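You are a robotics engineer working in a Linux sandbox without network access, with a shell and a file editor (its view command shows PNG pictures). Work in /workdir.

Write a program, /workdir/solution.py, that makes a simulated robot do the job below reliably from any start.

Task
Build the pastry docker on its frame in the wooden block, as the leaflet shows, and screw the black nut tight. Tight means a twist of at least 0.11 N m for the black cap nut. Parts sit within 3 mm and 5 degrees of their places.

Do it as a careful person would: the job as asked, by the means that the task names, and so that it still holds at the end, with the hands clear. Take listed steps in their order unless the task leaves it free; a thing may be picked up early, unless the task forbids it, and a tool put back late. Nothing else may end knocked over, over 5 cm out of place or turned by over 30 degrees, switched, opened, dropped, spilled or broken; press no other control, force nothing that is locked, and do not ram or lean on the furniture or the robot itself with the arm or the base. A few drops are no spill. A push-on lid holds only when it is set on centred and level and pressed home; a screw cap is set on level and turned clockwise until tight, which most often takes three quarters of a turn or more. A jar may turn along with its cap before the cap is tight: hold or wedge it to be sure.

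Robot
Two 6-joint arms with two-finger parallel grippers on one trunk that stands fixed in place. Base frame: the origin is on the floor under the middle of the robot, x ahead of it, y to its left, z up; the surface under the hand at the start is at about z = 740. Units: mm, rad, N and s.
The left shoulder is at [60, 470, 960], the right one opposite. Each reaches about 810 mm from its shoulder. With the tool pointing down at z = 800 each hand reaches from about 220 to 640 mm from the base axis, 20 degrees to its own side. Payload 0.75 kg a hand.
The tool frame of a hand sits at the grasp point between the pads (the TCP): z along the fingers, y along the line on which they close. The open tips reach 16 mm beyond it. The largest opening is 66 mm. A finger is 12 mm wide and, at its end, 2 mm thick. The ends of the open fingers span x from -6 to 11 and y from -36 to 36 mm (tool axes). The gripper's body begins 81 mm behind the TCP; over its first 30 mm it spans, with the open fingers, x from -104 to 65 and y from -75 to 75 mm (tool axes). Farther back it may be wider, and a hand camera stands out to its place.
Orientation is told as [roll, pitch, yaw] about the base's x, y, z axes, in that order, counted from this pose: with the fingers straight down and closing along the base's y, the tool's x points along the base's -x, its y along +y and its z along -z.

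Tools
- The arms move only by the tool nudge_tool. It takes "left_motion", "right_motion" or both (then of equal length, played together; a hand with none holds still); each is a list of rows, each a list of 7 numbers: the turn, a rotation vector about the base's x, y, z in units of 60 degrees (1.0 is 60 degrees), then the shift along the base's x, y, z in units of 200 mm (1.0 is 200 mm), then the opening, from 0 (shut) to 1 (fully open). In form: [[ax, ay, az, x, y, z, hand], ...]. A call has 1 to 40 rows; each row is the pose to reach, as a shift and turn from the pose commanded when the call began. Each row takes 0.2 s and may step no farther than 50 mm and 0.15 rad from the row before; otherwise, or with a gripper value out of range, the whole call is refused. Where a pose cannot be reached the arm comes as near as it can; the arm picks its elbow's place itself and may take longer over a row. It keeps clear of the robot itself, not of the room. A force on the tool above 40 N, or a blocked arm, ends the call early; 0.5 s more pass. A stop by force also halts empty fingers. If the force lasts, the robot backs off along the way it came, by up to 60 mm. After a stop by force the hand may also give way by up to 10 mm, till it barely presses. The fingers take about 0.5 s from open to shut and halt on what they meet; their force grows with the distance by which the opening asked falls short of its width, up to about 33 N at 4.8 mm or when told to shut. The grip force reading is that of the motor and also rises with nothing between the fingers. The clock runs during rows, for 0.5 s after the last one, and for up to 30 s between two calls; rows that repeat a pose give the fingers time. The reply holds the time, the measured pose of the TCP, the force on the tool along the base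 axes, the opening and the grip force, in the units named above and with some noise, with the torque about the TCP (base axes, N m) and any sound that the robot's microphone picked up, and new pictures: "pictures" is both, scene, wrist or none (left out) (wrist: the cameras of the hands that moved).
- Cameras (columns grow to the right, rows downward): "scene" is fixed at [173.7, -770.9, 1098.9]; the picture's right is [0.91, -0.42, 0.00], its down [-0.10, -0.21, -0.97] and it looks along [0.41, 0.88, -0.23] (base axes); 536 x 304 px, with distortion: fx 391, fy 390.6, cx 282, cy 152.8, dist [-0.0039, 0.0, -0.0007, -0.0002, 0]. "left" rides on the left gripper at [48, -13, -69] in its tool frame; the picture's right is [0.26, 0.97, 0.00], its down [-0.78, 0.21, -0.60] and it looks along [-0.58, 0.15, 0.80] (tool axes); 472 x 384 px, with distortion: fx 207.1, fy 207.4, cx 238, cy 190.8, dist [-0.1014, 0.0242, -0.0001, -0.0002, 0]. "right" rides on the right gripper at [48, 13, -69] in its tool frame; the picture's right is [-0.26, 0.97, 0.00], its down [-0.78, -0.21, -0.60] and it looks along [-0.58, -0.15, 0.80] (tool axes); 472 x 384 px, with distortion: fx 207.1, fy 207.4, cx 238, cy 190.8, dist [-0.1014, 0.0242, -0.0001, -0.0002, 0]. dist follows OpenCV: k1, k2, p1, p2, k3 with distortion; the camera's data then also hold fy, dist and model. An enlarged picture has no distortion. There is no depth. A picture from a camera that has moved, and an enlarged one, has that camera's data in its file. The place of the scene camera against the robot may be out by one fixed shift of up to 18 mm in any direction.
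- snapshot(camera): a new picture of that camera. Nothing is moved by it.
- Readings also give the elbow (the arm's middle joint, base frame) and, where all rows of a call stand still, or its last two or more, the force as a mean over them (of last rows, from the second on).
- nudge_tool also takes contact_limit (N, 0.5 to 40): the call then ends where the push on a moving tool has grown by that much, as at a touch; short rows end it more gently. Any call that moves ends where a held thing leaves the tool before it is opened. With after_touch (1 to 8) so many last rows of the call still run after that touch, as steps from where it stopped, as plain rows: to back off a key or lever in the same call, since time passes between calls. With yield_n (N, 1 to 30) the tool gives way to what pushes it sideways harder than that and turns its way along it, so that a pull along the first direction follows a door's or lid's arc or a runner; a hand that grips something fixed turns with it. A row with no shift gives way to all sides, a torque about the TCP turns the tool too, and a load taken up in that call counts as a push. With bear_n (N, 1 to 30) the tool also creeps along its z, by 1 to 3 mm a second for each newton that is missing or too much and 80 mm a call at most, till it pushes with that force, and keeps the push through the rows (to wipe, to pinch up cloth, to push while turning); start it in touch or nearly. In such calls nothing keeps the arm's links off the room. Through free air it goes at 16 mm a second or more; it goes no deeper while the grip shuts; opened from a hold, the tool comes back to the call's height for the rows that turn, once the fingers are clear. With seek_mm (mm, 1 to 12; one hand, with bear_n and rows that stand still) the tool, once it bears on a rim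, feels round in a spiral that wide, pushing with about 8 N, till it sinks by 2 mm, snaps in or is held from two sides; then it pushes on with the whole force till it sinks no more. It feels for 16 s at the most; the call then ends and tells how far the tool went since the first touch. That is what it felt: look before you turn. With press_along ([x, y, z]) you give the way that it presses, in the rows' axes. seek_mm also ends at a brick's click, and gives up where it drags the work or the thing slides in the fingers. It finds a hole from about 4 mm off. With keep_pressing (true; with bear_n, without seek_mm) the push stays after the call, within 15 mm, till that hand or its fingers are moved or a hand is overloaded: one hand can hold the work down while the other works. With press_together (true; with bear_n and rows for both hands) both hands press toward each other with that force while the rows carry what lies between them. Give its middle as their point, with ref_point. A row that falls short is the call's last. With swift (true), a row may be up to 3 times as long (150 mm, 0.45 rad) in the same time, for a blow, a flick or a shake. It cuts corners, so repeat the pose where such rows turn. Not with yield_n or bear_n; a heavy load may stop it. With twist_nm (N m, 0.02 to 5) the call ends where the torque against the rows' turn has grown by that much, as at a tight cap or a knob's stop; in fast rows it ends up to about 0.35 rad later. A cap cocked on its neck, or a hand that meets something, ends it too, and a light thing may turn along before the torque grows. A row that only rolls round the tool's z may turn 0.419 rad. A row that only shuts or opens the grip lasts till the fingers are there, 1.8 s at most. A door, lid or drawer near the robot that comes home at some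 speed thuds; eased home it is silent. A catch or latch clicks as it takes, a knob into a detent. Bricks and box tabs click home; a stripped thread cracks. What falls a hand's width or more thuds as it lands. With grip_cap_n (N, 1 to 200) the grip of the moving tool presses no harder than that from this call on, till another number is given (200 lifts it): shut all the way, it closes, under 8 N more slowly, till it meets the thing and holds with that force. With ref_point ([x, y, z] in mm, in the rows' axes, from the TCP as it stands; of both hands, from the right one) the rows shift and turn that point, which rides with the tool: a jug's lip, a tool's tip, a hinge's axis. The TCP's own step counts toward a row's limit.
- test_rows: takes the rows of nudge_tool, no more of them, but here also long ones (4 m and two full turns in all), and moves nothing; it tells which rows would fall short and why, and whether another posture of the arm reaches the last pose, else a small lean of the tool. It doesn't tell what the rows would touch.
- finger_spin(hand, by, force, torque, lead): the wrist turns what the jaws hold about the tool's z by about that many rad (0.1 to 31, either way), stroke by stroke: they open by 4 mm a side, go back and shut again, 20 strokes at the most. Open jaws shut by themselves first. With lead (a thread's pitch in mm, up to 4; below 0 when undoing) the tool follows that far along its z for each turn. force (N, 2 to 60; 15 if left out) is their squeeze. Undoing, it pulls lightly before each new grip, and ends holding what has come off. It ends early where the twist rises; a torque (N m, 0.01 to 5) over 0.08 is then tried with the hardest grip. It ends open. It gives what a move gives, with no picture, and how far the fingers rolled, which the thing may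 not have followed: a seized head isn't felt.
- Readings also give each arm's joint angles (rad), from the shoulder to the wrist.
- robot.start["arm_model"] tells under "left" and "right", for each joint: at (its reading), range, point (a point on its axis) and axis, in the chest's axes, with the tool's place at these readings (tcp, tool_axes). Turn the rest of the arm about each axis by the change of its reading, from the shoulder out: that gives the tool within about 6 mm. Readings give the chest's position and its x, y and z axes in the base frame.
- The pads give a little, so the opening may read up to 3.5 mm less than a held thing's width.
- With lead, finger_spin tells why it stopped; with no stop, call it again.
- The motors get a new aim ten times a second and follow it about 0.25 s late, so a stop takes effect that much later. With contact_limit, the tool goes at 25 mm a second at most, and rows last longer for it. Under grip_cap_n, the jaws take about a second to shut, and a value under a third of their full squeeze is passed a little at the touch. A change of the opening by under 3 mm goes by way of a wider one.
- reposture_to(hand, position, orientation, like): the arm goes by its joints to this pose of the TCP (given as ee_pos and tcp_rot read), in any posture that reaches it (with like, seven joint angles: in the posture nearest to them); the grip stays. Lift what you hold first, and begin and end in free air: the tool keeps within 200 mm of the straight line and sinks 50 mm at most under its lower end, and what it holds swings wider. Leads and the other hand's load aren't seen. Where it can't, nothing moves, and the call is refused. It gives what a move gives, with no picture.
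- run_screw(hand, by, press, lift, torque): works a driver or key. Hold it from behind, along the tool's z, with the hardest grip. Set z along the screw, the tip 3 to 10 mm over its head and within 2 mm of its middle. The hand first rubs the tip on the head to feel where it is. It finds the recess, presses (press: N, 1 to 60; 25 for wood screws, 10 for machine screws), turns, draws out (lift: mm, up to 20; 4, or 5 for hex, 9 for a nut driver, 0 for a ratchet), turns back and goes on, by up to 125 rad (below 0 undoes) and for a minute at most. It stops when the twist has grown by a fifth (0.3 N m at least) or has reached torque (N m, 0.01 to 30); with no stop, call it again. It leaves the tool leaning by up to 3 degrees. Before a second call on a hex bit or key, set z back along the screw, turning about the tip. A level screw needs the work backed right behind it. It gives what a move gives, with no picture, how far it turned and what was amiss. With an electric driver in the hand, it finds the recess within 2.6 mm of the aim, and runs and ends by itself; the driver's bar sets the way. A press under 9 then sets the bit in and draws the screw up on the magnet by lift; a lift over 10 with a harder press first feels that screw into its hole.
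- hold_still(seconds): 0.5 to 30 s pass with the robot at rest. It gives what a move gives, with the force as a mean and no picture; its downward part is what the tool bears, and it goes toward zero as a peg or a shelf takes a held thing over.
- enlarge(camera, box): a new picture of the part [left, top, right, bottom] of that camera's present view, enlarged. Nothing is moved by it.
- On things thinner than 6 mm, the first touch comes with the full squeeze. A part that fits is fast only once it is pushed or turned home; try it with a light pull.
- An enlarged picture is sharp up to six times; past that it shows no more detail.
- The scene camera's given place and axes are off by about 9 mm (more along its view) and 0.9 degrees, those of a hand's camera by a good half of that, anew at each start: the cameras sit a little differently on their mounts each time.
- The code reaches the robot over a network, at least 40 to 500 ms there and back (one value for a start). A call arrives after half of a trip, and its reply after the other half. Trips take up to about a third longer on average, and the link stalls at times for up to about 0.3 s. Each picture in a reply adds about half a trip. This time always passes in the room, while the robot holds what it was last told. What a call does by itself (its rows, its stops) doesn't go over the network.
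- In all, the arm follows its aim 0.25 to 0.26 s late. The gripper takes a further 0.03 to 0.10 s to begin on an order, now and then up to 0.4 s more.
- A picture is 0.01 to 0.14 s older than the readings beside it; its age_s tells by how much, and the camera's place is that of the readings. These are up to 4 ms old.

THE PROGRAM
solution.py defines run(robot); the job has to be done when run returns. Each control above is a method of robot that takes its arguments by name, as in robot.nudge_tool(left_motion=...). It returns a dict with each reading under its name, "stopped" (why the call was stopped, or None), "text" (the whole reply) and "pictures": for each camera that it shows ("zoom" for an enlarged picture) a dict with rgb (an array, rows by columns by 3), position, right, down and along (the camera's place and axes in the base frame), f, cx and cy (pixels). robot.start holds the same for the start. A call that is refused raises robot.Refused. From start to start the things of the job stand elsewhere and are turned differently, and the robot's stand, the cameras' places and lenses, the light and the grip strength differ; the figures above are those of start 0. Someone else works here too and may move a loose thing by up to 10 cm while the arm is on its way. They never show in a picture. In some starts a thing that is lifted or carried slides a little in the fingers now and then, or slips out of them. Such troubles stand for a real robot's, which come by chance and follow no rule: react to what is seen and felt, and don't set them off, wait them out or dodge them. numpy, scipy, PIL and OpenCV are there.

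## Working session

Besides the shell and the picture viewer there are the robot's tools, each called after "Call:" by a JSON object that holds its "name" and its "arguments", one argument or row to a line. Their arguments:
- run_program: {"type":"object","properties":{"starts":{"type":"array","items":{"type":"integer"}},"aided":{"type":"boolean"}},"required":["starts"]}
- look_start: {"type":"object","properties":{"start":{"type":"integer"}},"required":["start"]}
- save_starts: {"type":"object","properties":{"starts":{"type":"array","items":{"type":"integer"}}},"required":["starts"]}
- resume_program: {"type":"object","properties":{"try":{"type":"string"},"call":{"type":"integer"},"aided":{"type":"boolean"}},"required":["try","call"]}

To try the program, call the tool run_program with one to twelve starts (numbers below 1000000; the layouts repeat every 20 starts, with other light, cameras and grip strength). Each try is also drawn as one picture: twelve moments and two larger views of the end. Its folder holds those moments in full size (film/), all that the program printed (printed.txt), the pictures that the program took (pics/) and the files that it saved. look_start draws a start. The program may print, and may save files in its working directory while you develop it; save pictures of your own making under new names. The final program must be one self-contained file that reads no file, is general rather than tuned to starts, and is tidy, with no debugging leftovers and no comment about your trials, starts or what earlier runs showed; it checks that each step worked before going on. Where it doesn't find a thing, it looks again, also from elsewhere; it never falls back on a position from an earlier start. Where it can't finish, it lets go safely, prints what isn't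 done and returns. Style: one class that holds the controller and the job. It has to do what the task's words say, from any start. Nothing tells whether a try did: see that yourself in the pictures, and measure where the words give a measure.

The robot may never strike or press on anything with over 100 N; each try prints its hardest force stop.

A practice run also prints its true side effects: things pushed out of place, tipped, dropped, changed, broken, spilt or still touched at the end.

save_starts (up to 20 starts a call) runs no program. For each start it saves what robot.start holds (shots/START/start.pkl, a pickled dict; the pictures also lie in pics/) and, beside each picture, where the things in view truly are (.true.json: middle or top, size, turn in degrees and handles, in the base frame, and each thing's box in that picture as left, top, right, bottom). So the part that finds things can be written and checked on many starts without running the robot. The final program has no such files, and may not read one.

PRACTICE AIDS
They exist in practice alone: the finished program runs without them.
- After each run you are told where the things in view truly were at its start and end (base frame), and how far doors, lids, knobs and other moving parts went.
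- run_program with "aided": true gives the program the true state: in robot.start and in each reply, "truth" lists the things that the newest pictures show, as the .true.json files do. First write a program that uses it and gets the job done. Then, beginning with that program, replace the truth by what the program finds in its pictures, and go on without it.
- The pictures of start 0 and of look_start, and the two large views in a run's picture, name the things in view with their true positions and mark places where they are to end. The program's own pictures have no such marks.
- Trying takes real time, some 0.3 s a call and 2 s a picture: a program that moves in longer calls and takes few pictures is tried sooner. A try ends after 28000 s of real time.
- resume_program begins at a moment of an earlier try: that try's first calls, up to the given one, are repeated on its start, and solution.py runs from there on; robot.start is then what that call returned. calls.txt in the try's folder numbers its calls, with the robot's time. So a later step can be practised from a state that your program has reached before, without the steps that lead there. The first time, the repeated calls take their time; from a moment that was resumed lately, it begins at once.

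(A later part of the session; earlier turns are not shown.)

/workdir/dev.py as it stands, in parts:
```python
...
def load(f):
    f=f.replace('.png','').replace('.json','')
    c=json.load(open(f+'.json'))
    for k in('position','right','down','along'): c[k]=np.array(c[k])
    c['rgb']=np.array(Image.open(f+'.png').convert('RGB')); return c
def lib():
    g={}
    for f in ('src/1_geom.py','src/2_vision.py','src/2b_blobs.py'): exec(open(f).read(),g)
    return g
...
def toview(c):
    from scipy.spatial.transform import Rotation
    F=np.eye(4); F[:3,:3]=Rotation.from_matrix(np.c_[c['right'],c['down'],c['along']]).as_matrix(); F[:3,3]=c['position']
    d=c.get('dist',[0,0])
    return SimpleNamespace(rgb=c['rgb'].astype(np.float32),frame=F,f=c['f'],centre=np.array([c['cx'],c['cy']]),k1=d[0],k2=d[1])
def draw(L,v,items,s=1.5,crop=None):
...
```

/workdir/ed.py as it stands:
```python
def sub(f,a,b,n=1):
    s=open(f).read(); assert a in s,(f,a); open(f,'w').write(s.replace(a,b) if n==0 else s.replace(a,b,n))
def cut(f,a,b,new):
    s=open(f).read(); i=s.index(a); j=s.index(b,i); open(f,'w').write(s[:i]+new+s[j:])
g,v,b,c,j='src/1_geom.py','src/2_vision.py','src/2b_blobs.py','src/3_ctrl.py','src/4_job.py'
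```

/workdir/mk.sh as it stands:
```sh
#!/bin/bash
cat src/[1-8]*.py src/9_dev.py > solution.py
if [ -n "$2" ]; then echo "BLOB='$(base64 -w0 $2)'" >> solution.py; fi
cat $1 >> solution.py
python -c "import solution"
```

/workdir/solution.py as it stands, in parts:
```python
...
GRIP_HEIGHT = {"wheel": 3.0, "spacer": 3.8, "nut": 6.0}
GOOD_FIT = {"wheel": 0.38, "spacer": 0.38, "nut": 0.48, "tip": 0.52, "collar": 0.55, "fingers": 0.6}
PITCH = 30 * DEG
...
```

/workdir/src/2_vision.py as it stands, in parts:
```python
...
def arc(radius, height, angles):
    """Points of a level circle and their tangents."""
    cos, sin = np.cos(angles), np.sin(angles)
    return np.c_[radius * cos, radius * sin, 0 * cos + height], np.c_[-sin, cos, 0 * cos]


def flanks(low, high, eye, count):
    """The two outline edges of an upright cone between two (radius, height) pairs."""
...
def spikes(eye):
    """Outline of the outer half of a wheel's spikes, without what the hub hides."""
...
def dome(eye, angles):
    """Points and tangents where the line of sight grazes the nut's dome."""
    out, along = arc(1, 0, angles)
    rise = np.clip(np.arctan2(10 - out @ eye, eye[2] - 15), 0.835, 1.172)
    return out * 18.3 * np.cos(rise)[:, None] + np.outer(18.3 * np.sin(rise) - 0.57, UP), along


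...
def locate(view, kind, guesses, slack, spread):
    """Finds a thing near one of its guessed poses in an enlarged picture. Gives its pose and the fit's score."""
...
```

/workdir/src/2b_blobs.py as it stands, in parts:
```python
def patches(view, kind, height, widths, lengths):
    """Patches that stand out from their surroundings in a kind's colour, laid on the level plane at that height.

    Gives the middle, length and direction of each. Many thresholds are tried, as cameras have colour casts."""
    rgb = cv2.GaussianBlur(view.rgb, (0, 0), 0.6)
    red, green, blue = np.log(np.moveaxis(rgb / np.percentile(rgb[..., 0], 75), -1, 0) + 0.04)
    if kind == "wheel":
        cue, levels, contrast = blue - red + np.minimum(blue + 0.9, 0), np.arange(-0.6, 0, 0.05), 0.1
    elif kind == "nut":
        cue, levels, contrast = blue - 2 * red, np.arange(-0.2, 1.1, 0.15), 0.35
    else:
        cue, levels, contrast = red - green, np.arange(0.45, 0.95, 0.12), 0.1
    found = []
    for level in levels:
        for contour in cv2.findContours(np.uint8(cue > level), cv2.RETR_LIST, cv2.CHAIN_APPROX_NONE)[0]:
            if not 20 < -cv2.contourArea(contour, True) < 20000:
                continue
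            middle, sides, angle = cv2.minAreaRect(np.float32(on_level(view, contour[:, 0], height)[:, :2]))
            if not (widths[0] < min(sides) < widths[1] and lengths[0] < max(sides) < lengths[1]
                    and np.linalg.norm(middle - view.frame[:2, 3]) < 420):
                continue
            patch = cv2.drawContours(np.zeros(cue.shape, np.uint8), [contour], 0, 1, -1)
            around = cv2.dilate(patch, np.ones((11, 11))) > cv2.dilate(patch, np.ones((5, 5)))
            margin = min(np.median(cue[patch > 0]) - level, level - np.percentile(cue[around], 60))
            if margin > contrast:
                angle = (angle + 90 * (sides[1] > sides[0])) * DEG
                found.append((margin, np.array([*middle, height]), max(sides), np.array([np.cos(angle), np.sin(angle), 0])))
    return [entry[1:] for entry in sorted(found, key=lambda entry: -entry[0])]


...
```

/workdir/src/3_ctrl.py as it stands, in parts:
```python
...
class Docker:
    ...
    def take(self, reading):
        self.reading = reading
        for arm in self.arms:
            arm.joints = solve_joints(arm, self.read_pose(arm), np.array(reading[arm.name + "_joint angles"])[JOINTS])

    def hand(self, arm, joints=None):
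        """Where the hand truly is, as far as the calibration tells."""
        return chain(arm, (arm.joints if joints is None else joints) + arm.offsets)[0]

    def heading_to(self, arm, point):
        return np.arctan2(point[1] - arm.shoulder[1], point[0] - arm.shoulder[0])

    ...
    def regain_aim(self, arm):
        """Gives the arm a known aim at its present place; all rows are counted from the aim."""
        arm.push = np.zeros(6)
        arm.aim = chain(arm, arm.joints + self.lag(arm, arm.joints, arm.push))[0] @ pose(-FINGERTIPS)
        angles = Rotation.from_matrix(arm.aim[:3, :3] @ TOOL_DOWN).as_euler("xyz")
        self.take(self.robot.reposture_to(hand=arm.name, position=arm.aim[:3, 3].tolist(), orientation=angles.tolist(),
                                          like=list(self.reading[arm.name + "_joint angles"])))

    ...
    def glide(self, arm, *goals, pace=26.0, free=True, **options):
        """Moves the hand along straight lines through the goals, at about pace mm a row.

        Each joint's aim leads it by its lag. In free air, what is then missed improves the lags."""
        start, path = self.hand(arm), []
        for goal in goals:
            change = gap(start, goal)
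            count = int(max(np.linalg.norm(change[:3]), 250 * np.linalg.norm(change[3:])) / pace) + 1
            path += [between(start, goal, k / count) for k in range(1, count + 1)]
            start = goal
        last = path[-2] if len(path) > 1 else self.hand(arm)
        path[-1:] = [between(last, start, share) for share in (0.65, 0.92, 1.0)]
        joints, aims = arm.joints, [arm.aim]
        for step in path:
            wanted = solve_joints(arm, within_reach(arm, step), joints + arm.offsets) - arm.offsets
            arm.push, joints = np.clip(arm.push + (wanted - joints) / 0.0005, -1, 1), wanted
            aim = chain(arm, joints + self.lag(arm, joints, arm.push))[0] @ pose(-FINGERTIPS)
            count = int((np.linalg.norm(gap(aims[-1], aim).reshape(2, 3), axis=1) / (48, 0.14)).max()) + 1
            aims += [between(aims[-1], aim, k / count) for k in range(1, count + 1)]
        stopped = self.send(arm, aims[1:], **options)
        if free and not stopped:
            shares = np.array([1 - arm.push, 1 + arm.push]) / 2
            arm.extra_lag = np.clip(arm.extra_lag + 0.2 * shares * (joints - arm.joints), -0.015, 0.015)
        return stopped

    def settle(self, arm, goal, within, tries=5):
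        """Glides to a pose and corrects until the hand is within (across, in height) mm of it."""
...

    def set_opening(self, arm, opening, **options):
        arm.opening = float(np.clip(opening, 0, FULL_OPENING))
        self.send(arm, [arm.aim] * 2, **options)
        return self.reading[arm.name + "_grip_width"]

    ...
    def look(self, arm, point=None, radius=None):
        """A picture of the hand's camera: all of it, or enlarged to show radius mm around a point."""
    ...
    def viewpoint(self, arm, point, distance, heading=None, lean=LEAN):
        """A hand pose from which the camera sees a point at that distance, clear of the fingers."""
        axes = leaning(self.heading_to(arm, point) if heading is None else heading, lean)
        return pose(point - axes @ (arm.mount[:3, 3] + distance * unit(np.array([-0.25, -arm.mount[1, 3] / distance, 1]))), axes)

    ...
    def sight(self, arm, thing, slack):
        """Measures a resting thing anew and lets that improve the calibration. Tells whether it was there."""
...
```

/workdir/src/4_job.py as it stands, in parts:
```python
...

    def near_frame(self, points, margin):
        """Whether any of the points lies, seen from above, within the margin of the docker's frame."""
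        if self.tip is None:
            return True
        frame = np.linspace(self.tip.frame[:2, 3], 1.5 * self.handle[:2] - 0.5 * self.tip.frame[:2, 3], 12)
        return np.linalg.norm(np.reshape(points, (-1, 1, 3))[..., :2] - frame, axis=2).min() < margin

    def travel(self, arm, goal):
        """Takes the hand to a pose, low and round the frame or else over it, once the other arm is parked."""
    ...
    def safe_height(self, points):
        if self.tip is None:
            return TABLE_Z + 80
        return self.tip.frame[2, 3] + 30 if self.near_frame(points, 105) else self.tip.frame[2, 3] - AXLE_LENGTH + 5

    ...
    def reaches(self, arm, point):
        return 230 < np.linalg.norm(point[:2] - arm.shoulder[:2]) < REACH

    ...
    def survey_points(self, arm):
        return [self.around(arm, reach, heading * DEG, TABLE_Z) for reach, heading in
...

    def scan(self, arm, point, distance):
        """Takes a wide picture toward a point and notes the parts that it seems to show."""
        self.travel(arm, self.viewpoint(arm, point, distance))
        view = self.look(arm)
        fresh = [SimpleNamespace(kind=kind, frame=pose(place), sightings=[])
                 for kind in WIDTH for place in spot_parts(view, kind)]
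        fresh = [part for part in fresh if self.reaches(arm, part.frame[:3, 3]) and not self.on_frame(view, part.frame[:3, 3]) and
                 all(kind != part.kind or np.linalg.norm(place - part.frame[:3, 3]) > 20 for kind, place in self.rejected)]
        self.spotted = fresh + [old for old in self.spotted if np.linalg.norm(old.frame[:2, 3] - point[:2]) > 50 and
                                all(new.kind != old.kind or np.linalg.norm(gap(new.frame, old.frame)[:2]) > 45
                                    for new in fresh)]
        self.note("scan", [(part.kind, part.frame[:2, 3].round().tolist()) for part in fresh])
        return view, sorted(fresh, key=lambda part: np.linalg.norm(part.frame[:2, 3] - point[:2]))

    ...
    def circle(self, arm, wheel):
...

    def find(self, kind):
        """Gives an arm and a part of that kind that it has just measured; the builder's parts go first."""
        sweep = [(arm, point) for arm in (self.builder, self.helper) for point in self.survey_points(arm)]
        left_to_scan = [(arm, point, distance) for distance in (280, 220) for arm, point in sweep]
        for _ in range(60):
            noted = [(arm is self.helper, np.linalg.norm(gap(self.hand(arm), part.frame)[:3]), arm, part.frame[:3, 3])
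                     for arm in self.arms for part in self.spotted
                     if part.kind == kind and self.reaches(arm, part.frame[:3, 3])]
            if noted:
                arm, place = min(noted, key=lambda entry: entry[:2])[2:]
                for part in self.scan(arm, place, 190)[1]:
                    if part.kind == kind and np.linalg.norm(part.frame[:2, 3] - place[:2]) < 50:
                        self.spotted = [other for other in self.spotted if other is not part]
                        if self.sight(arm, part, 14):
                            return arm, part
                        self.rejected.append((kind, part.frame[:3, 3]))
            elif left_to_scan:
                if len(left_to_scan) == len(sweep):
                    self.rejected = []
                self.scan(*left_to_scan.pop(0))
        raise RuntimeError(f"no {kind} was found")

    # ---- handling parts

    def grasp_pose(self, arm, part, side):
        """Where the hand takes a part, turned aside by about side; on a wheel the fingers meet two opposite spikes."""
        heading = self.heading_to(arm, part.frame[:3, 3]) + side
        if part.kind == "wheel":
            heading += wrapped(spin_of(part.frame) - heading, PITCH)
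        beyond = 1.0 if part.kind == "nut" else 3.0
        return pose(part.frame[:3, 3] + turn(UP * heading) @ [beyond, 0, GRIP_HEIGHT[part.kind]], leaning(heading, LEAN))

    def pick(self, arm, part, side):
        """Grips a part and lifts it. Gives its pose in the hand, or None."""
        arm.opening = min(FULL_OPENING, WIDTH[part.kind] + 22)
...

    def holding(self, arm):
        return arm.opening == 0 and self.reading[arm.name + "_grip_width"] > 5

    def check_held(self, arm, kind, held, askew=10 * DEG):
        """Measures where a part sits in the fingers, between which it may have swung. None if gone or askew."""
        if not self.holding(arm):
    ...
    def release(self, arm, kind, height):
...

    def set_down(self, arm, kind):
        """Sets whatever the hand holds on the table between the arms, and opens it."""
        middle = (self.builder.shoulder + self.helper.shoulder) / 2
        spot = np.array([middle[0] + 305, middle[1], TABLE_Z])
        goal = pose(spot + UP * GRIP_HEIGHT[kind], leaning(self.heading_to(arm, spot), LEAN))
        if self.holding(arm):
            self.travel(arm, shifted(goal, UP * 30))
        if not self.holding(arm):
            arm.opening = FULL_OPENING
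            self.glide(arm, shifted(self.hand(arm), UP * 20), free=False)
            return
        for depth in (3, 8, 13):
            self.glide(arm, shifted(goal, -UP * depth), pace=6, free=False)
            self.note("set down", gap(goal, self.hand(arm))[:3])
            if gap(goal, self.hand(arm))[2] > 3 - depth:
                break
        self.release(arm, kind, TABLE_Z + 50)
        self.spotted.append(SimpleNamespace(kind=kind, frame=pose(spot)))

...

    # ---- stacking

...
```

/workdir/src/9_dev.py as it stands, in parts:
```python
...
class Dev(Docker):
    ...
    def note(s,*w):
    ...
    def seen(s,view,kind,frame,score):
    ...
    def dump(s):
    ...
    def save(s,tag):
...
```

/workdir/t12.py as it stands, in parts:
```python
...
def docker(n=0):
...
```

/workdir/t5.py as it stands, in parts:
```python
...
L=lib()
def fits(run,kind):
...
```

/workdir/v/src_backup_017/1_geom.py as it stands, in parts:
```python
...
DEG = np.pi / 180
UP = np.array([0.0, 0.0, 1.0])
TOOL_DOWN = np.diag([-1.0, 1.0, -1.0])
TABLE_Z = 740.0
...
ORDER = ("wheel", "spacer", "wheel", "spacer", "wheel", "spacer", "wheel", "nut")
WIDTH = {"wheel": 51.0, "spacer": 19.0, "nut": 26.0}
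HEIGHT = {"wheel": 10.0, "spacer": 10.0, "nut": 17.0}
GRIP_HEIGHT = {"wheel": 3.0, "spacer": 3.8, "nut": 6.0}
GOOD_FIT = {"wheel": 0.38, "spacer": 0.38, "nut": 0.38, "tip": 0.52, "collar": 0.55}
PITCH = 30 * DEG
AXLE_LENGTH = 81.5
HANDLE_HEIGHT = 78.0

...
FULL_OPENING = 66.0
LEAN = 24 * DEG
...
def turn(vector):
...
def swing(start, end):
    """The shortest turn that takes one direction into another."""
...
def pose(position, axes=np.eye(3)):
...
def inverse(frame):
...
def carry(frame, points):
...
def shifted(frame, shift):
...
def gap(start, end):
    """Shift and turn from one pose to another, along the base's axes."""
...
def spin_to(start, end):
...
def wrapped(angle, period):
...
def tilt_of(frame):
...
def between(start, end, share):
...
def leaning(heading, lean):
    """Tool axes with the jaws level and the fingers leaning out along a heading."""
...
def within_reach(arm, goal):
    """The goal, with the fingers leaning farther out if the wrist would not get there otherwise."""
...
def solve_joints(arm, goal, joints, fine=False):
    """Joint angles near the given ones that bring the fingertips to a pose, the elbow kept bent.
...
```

```bash
cd /workdir && python - <<'E'
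from ed import *
sub(v,"rise = np.clip(np.arctan2(10 - out @ eye, eye[2] - 15), 0.835, 1.172)","rise = np.arctan2(10 - out @ eye, eye[2] - 15)\n    rise = np.clip(rise if eye[2] > 0 else rise + np.pi, 0.835, 1.172)")
sub(v,'''    elif kind == "nut":
        outer = [dome''','''    elif kind == "nut" and eye[2] < 0:
        rims = [dome(eye, near + 1.2 * half), arc(12.54, 0, far + 1.2 * half)]
        outer = [(points, -tangents) for points, tangents in rims] + [flanks((12.6, 1), (12.6, 10), eye, 15)]
        inner = [arc(2.9, 0.9, full)]
    elif kind == "nut":
        outer = [dome''')
s=open(v).read()+'''

def fallen_poses(kind, place, eye):
    """Guesses for a spacer or nut that lies on its side at a place, and for a nut that stands on its dome."""
    axes = [axis for axis in arc(1, 0, np.arange(20) * np.pi / 10)[0] if kind == "nut" or axis @ (eye - place) > 0]
    on_side = [pose(place + UP * WIDTH[kind] / 2 - axis * HEIGHT[kind] / 2, swing(UP, axis)) for axis in axes]
    return [on_side, [pose(place + UP * HEIGHT[kind], TOOL_DOWN)]][:1 + (kind == "nut")]
'''
open(v,'w').write(s)
E
cat > t16.py <<'E'
from t5 import *
import sys
def three(v,kind,place):
    G=[[L['pose'](place)]]+L['fallen_poses'](kind,place,v.frame[:3,3])
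    return [L['locate'](v,kind,g,12,(20,.01 if len(g)==1 else .05)) for g in G]
if __name__=='__main__':
    ims=[]
    for r,k in ((2,'nut'),(4,'nut'),(5,'nut'),(9,'nut'),(3,'nut'),(10,'nut'),(12,'nut'),(13,'nut'),(0,'spacer'),(1,'spacer'),(2,'spacer'),(3,'spacer')):
        fs=list(fits('runs/019_start%d'%r,k))[-4:]; out=[]
        for i,(f,v,t) in enumerate(fs):
            way=L['unit'](f['frame'][:3,3]+[0,0,8]-v.frame[:3,3]); z=749 if k=='nut' else 740; place=v.frame[:3,3]+way*(z+9-v.frame[2,3])/way[2]-[0,0,9]
            R=three(v,k,place); b=max(R,key=lambda x:x[1]); out.append(' '.join('%.2f'%s for _,s in R)+' h%4.0f z%3.0f'%(np.degrees(np.arctan2(b[0][1,2],b[0][0,2])),L['carry'](b[0],[0,0,L['HEIGHT'][k]/2])[2]))
            if i==1: ims.append(np.array(draw(L,v,[(k,b[0])],1,260).resize((200,200))))
        print(r,k,t[1],' | '.join(out))
    Image.fromarray(np.concatenate([np.concatenate(ims[i:i+6],1) for i in (0,6)])).save('v/a.png')
    for k in ('nut','spacer'):
        D=[]
        for run in sorted(glob.glob('runs/020_*')+glob.glob('runs/018_*')):
            for f,v,t in fits(run,k):
                if f['score']>.45 and f['frame'][2,3]<758 and np.linalg.norm(f['frame'][:3,3]-v.frame[:3,3])>150 and (k=='nut' or f['n']%2):
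                    R=three(v,k,f['frame'][:3,3]+[3,-2,2]); D.append([s for _,s in R])
        D=np.array(D); print(k,len(D),'upright',np.percentile(D[:,0],[0,10,50]),'others',np.percentile(D[:,1:],[50,90,100],axis=0).T,'margin',np.percentile(D[:,0]-D[:,1:].max(1),[0,10,50]))
E
time python t16.py
```

```text
2 nut 90.0 0.56 0.76 0.54 h 156 z763 | 0.41 0.72 0.36 h 161 z765 | 0.44 0.77 0.40 h 158 z765 | 0.39 0.76 0.38 h 156 z763
4 nut 90.0 0.48 0.80 0.47 h -23 z764 | 0.33 0.82 0.35 h -25 z765 | 0.33 0.84 0.31 h -22 z764 | 0.39 0.77 0.32 h -24 z765
5 nut 90.0 0.48 0.75 0.48 h 154 z763 | 0.31 0.64 0.36 h 150 z763 | 0.33 0.76 0.30 h 154 z764 | 0.38 0.74 0.35 h 153 z763
9 nut 90.0 0.55 0.74 0.55 h 157 z764 | 0.30 0.66 0.38 h 157 z764 | 0.38 0.73 0.34 h 158 z765 | 0.38 0.75 0.33 h 156 z762
3 nut 180.0 0.61 0.51 0.64 h -89 z758 | 0.58 0.49 0.69 h -32 z758 | 0.51 0.41 0.60 h-146 z757 | 0.60 0.48 0.69 h -31 z757
10 nut 180.0 0.65 0.53 0.75 h -75 z760 | 0.71 0.51 0.75 h  16 z760 | 0.67 0.53 0.72 h 112 z760 | 0.72 0.53 0.76 h  82 z760
12 nut 180.0 0.54 0.50 0.66 h -51 z757 | 0.70 0.56 0.77 h 111 z759 | 0.64 0.52 0.74 h-122 z758 | 0.73 0.57 0.81 h -88 z759
13 nut 180.0 0.65 0.54 0.76 h -72 z759 | 0.78 0.53 0.80 h  75 z759 | 0.66 0.51 0.71 h  34 z758 | 0.73 0.58 0.78 h -76 z759
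0 spacer 90.0 0.29 0.81 h 135 z750 | 0.14 0.74 h 135 z750 | 0.15 0.77 h 135 z751 | 0.18 0.77 h 135 z750
1 spacer 90.0 0.24 0.80 h 133 z750 | 0.13 0.68 h 133 z750 | 0.20 0.72 h 132 z750 | 0.11 0.75 h 132 z750
2 spacer 90.0 0.30 0.84 h 137 z750 | 0.15 0.76 h 136 z750 | 0.17 0.80 h 136 z749 | 0.24 0.84 h 136 z749
3 spacer 90.0 0.18 0.70 h 138 z750 | 0.13 0.60 h 138 z750 | 0.12 0.69 h 138 z750 | 0.19 0.71 h 138 z750
nut 23 upright [0.66 0.73 0.78] others [[0.6  0.64 0.66]
 [0.66 0.69 0.71]] margin [0.09 0.1  0.13]
spacer 65 upright [0.59 0.67 0.73] others [[0.41 0.47 0.5 ]] margin [0.22 0.27 0.33]
real	2m49.837s
user	2m46.124s
sys	0m1.015s
```

View /workdir/v/a.png

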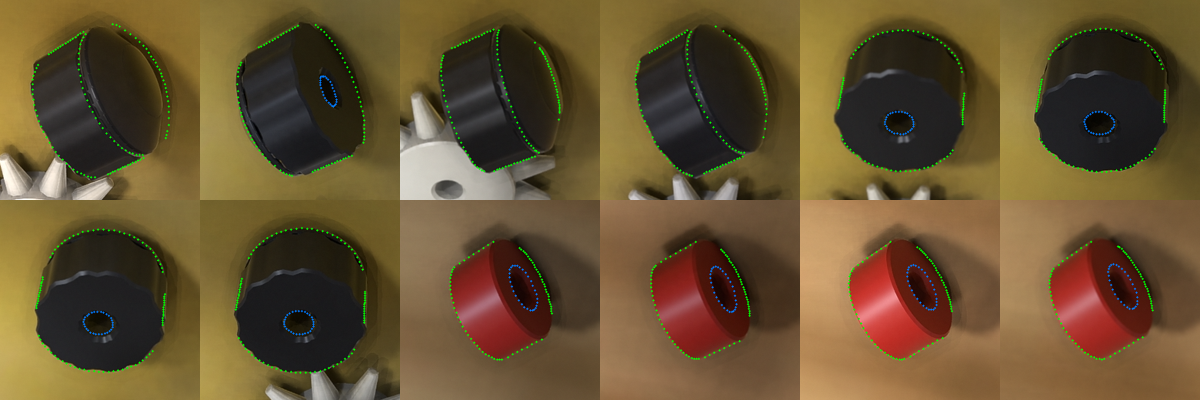

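```bash
cd /workdir && python - <<'E'
from dev import *
L=lib()
ims=[]
for f in ('start0/pics/000_left','start0/pics/000_scene'):
    v=toview(load(f)); im=cv2.resize(np.uint8(v.rgb),None,fx=1.4,fy=1.4)
    for x in (150,200,250,300,365):
        for y in range(-400,401,50):
            u=L['project'](v,np.array([x,y,740.]))*1.4
            if 0<u[0]<im.shape[1] and 0<u[1]<im.shape[0]:
                cv2.circle(im,tuple(u.astype(int)),2,(0,255,0),-1)
                if y%200==0: cv2.putText(im,'%d,%d'%(x,y),tuple(u.astype(int)),0,.4,(255,255,255))
    ims.append(np.pad(im,((0,540-im.shape[0]),(0,0),(0,0))))
Image.fromarray(np.concatenate(ims,1)).save('v/a.png')
E
```

```text
(no output)
```

View /workdir/v/a.png

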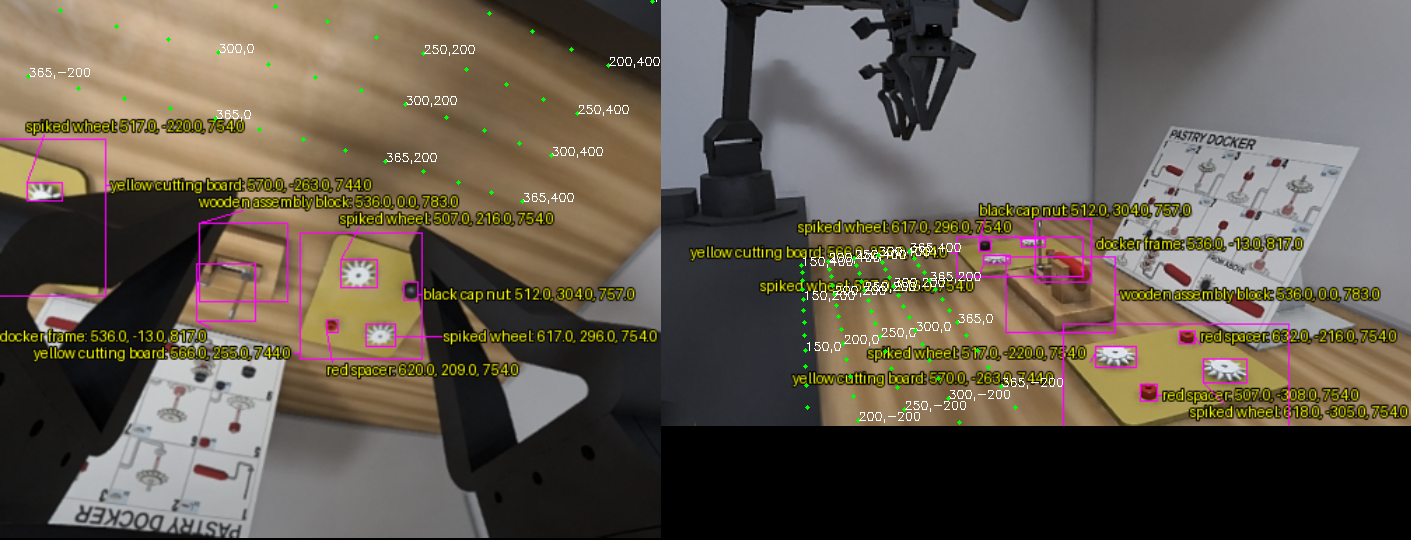

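```bash
cd /workdir && python - <<'E'
from ed import *
cut(v,"def fallen_poses","    axes = [axis",'''def resting_poses(kind, place, eye):
    """Guesses, in groups, for a spacer or nut at a place: upright, on its side, and for a nut on its dome."""
''')
sub(v,'''return [on_side, [pose(place + UP * HEIGHT[kind], TOOL_DOWN)]][:1 + (kind == "nut")]''','''return [[pose(place)], on_side] + [[pose(place + UP * HEIGHT[kind], TOOL_DOWN)]] * (kind == "nut")''')
sub(j,'''    def near_frame(self, points, margin):
        """Whether any of the points lies, seen from above, within the margin of the docker's frame."""
        if self.tip is None:
            return True
        frame = np.linspace(self.tip.frame[:2, 3], 1.5 * self.handle[:2] - 0.5 * self.tip.frame[:2, 3], 12)
        return np.linalg.norm(np.reshape(points, (-1, 1, 3))[..., :2] - frame, axis=2).min() < margin
''','''    def to_frame(self, points):
        """The shortest way, seen from above, from any of the points to the docker's frame."""
        frame = np.linspace(self.tip.frame[:2, 3], 1.5 * self.handle[:2] - 0.5 * self.tip.frame[:2, 3], 12)
        ways = (frame - np.reshape(points, (-1, 1, 3))[..., :2]).reshape(-1, 2)
        return ways[np.linalg.norm(ways, axis=1).argmin()]

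    def near_frame(self, points, margin):
        return self.tip is None or np.linalg.norm(self.to_frame(points)) < margin
''')
sub(j,'''        self.travel(arm, self.viewpoint(arm, point, distance))
        view = self.look(arm)
''','''        goal = self.viewpoint(arm, point, distance)
        while goal[2, 3] < self.safe_height(goal[:3, 3]):
            goal = shifted(goal, -10 * goal[:3, 2])
        self.travel(arm, goal)
        view = self.look(arm)
''')
cut(j,"    def find(self, kind):","    # ---- handling parts",'''    def find(self, kind):
        """Gives an arm and a part of that kind that it has just measured; the builder's parts go first."""
        sweep = [(arm, point) for arm in (self.builder, self.helper) for point in self.survey_points(arm)]
        left_to_scan = [(arm, point, distance) for distance in (280, 220) for arm, point in sweep]
        for _ in range(60):
            noted = [(arm is self.helper, np.linalg.norm(gap(self.hand(arm), part.frame)[:3]), arm, part.frame[:3, 3])
                     for arm in self.arms for part in self.spotted
                     if part.kind == kind and self.reaches(arm, part.frame[:3, 3])]
            if noted:
                arm, place = min(noted, key=lambda entry: entry[:2])[2:]
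                for part in self.scan(arm, place, 190)[1]:
                    if part.kind == kind and np.linalg.norm(part.frame[:2, 3] - place[:2]) < 50:
                        self.spotted = [other for other in self.spotted if other is not part]
                        if kind != "wheel" and self.has_fallen_over(arm, part) or self.sight(arm, part, 14):
                            return arm, part
                        self.rejected.append((kind, part.frame[:3, 3]))
            elif left_to_scan:
                if len(left_to_scan) == len(sweep):
                    self.rejected = []
                self.scan(*left_to_scan.pop(0))
        raise RuntimeError(f"no {kind} was found")

    def has_fallen_over(self, arm, part):
        """Whether a spacer or nut is seen to lie on its side or its dome. If so, its pose is noted."""
        place = part.frame[:3, 3]
        view = self.look(arm, place + UP * 8, WIDTH[part.kind] / 2 + 18)
        frame, score = max((locate(view, part.kind, guesses, 12, (20, 0.03))
                            for guesses in resting_poses(part.kind, place, view.frame[:3, 3])), key=lambda fit: fit[1])
        self.seen(view, part.kind, frame, score)
        if score > GOOD_FIT["fallen"] and tilt_of(frame) > FALLEN:
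            part.frame = frame
        return tilt_of(part.frame) > FALLEN

''')
sub(g,'"fingers": 0.6}','"fingers": 0.6,\n            "fallen": 0.5}')
sub(g,"PITCH = 30 * DEG\n","PITCH = 30 * DEG\nFALLEN = 45 * DEG\n")
sub(j,'''        heading = self.heading_to(arm, part.frame[:3, 3]) + side
''','''        heading = self.heading_to(arm, part.frame[:3, 3])
        if self.near_frame(part.frame[:3, 3], 95):
            heading += np.clip(wrapped(spin_to((0, 0), self.to_frame(part.frame[:3, 3])) - heading, 2 * np.pi), -1, 1)
            side /= 2
        heading += side
''')
sub(j,'''"""Where the hand takes a part, turned aside by about side; on a wheel the fingers meet two opposite spikes."""''','''"""Where the hand takes a part: facing the frame if that is near, and turned aside by about side.

        On a wheel the fingers meet two opposite spikes."""''')
cut(j,"    def set_down(self","    # ---- stacking",'''    def free_spot(self):
        """A place on the table that both arms reach and where no part has been seen."""
        middle = (self.builder.shoulder + self.helper.shoulder) / 2
        spots = [np.array([middle[0] + 305, middle[1] + side, TABLE_Z]) for side in (0, 75, -75)]
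        return max(spots, key=lambda spot: min([70] + [np.linalg.norm(part.frame[:2, 3] - spot[:2])
                                                       for part in self.spotted]))

    def expect_below(self, arm, kind):
        """Notes that a part which has left the hand is to be looked for under it."""
        self.spotted.append(SimpleNamespace(kind=kind, frame=pose([*self.hand(arm)[:2, 3], TABLE_Z])))

    def set_down(self, arm, kind):
        """Sets whatever the hand holds on the table between the arms, and opens it."""
        spot = self.free_spot()
        goal = pose(spot + UP * GRIP_HEIGHT[kind], leaning(self.heading_to(arm, spot), LEAN))
        if self.holding(arm):
            self.travel(arm, shifted(goal, UP * 30))
        for depth in (3, 8, 13):
            if not self.holding(arm):
                break
            self.glide(arm, shifted(goal, -UP * depth), pace=6, free=False)
            self.note("set down", gap(goal, self.hand(arm))[:3])
            if gap(goal, self.hand(arm))[2] > 3 - depth:
                break
        self.release(arm, kind, max(TABLE_Z + 50, self.hand(arm)[2, 3] + 20))
        self.expect_below(arm, kind)

    def tip_up(self, arm, part, side):
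        """Takes a fallen part across its axis, and tips it toward upright by the hand's lean as it sets it down."""
        middle, axis = carry(part.frame, UP * HEIGHT[part.kind] / 2), part.frame[:3, 2]
        heading = self.heading_to(arm, middle)
        heading += side if axis[2] < -0.7 else wrapped(spin_to((0, 0), axis) - heading, np.pi)
        first, last = (-22, 58) if axis @ [np.cos(heading), np.sin(heading), -1] > 0 else (42, -22)
        axes = leaning(heading, LEAN if self.near_frame(middle, 140) else first * DEG)
        grasp = pose(middle + 3 * axes[:, 2], axes)
        arm.opening = WIDTH[part.kind] + 22
        self.travel(arm, shifted(grasp, UP * 45))
        self.settle(arm, grasp, (2.0, 2.0), 3)
        self.set_opening(arm, 0)
        self.glide(arm, shifted(self.hand(arm), UP * 35), free=False)
        goal = pose(self.free_spot() + UP * (WIDTH[part.kind] / 2 + 4), leaning(0, last * DEG))
        if self.holding(arm) and not self.travel(arm, shifted(goal, UP * 35)):
            self.settle(arm, goal, (8.0, 3.0), 2)
        self.release(arm, part.kind, self.hand(arm)[2, 3] + 45)
        self.expect_below(arm, part.kind)

    def fetch(self, kind):
        """Ends with a part of that kind in the builder's hand. Gives its pose there."""
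        misses = 0
        for _ in range(14):
            arm, part = self.find(kind)
            side = (0, 0, 35, -35, 65, -65)[misses % 6] * DEG
            if tilt_of(part.frame) > FALLEN:
                self.tip_up(arm, part, side)
                misses += 1
                continue
            held = self.pick(arm, part, side)
            if held is not None and arm is self.builder:
                return held
            misses = 0 if self.holding(arm) else misses + 1
            self.set_down(arm, kind)
        raise RuntimeError(f"a {kind} could not be picked up")

''')
E
grep -n "def release" -A5 src/4_job.py
```

```text
225:    def release(self, arm, kind, height):
226-        self.set_opening(arm, WIDTH[kind] + 16)
227-        self.glide(arm, shifted(self.hand(arm), UP * max(0, height - self.hand(arm)[2, 3])), free=False)
228-        arm.opening = FULL_OPENING
229-
230-    def free_spot(self):
```

```bash
cd /workdir && python - <<'E'
from ed import *
sub(j,'''    def holding(self, arm):
        return arm.opening == 0 and self.reading[arm.name + "_grip_width"] > 5

''','')
sub(c,'''    def set_opening(self''','''    def holding(self, arm):
        """Whether the shut fingers hold a part, and not nothing or the thin axle."""
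        return arm.opening == 0 and self.reading[arm.name + "_grip_width"] > 12

    def set_opening(self''')
sub(c,'''        start, path = self.hand(arm), []
''','''        if arm.opening == 0 and not self.holding(arm):
            self.set_opening(arm, FULL_OPENING)
        start, path = self.hand(arm), []
''')
E
cat > x11.py <<'E'
class Clumsy(Dev):
    drops=0; careful=False
    def tip_up(s,arm,part,side):
        s.careful=True; s.note('TIP UP',part.kind,part.frame[:3,3],part.frame[:3,2]); super().tip_up(arm,part,side); s.careful=False
    def send(s,arm,aims,**o):
        kind=ORDER[min(s.level,7)]
        if s.careful or not s.holding(arm) or len(aims)<12 or len(aims)>38 or o or s.drops>=6 or np.linalg.norm(gap(aims[0],aims[-1])[:2])<60 or s.rng.random()>dict(wheel=.2,spacer=.4,nut=.7)[kind] or (s.drops>=4 and kind!='nut'):
            return super().send(arm,aims,**o)
        s.drops+=1; k=int(s.rng.integers(5,len(aims))); tilt=kind!='wheel' and s.rng.random()<.6 and aims[k][2,3]<880
        aims=list(aims[:k+1])
        if tilt: aims+=[aims[-1]@pose(0,turn([0,.12*i,0])) for i in range(1,5)]; aims=[a if i<=k else shifted(a,UP*8*(i-k)) for i,a in enumerate(aims)]
        rows=[[*(gap(arm.aim,a)[3:]/(60*DEG)),*(gap(arm.aim,a)[:3]/200),0.] for a in aims]
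        for r in rows[-3+2*tilt:]: r[-1]=min(1.,(WIDTH[kind]+10)/66)
        s.take(s.robot.nudge_tool(**{arm.name+'_motion':np.array(rows[:40]).tolist()})); s.regain_aim(arm); s.set_opening(arm,0)
        s.note('DROP',kind,'tilted' if tilt else '',s.hand(arm)[:3,3]); return True
def run(robot):
    d=Clumsy(robot); d.rng=np.random.default_rng(int(abs(robot.start['left_ee_pos'][0])*10)+int(robot.start['pictures']['left']['rgb'].sum())%1000)
    try: d.run()
    finally: d.dump()
E
./mk.sh x11.py && python - <<'E'
import t12
from t12 import *
d=docker(); 
F=pose([0,0,0],leaning(0,.3)); print(F[:3,2],(F@pose(0,turn([0,.12,0])))[:3,2])
for a in d.arms:
  for h0 in (-90,-45,0,45,90):
    for first,last in ((-22,58),(42,-22)):
        p=np.array([365,0,750.]); A=pose(p,leaning(d.heading_to(a,p)+h0*DEG,first*DEG)); B=pose(p+UP*8,leaning(0,last*DEG)); J=a.home_joints.copy(); Q=[]
        for S,E_ in ((d.hand(a),d.viewpoint(a,p,190)),(d.viewpoint(a,p,190),A),(A,B),(B,d.viewpoint(a,p,190))):
            for s in np.linspace(0,1,25): J=solve_joints(a,within_reach(a,between(S,E_,s)),J); Q.append(J)
        Q=np.array(Q); held=inverse(within_reach(a,A))[:3,:3]@UP
        if a.name=='left': print(h0,first,'rot %.0f'%np.degrees(np.arccos((within_reach(a,B)[:3,:3]@held)[2])),'q4',Q[:,3].min().round(2),Q[:,3].max().round(2),'q5',Q[:,4].min().round(2),Q[:,4].max().round(2),'q6',Q[:,5].min().round(2),Q[:,5].max().round(2),'maxstep',np.abs(np.diff(Q,axis=0)).max().round(2),'end',Q[-1,3:])
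E
```

```text
[ 0.3   0.   -0.96] [ 0.18  0.   -0.98]
-90 -22 rot 80 q4 -1.34 0.0 q5 0.41 1.56 q6 -1.29 2.22 maxstep 0.2 end [ 0.    0.56 -0.  ]
-90 42 rot 59 q4 -0.06 0.77 q5 0.53 1.56 q6 -2.0 0.9 maxstep 0.15 end [ 0.    0.56 -0.  ]
-45 -22 rot 72 q4 -1.34 0.0 q5 0.41 1.56 q6 -0.61 2.22 maxstep 0.16 end [ 0.    0.56 -0.  ]
-45 42 rot 59 q4 -0.06 1.12 q5 0.43 1.56 q6 -1.87 0.9 maxstep 0.16 end [ 0.    0.56 -0.  ]
0 -22 rot 63 q4 -1.34 0.0 q5 0.41 1.56 q6 -0.0 2.22 maxstep 0.16 end [ 0.    0.56 -0.  ]
0 42 rot 51 q4 -0.11 0.3 q5 0.16 1.56 q6 -0.0 0.9 maxstep 0.1 end [ 0.    0.56 -0.  ]
45 -22 rot 72 q4 -1.34 0.24 q5 0.41 1.56 q6 -0.0 2.22 maxstep 0.16 end [ 0.    0.56 -0.  ]
45 42 rot 59 q4 -1.12 0.3 q5 0.43 1.56 q6 -0.0 1.87 maxstep 0.1 end [ 0.    0.56 -0.  ]
90 -22 rot 80 q4 -1.34 0.4 q5 0.41 1.56 q6 -0.0 2.22 maxstep 0.16 end [ 0.    0.56 -0.  ]
90 42 rot 59 q4 -0.77 0.3 q5 0.53 1.56 q6 -0.0 2.0 maxstep 0.15 end [ 0.    0.56 -0.  ]
```

```bash
cd /workdir && python - <<'E'
from ed import *
cut(j,"    def tip_up(self","        arm.opening = WIDTH[part.kind] + 22",'''    def tip_up(self, arm, part):
        """Takes a fallen part across its axis, and tips it toward upright by the hand's lean as it sets it down.

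        The hand has room for the whole turn only at the free spot, so a part may need several goes."""
        middle, axis, spot = carry(part.frame, UP * HEIGHT[part.kind] / 2), part.frame[:3, 2], self.free_spot()
        heading = self.heading_to(arm, middle)
        if axis[2] < -0.7:
            heading, first, last = heading - np.sign(arm.shoulder[1]) * 80 * DEG, -22, 58
        else:
            heading += wrapped(spin_to((0, 0), axis) - heading, np.pi)
            first, last = (0, 58) if np.cos(spin_to((0, 0), axis) - heading) > 0 else (42, -15)
        axes = leaning(heading, first * DEG if np.linalg.norm(middle - spot) < 90 else LEAN)
        grasp = pose(middle + 3 * axes[:, 2], axes)
''')
sub(j,"goal = pose(self.free_spot() + UP * (WIDTH","goal = pose(spot + UP * (WIDTH")
cut(j,"            side = (0, 0, 35","            if held is not None and arm",'''            if tilt_of(part.frame) > FALLEN:
                self.tip_up(arm, part)
                continue
            held = self.pick(arm, part, (0, 0, 35, -35, 65, -65)[misses % 6] * DEG)
''')
sub('x11.py',"def tip_up(s,arm,part,side)","def tip_up(s,arm,part)"); sub('x11.py',"tip_up(arm,part,side)","tip_up(arm,part)")
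sub('x11.py',"turn([0,.12*i,0])","turn([0,-.12*i,0])")
E
./mk.sh x11.py
```

```text
(no output)
```

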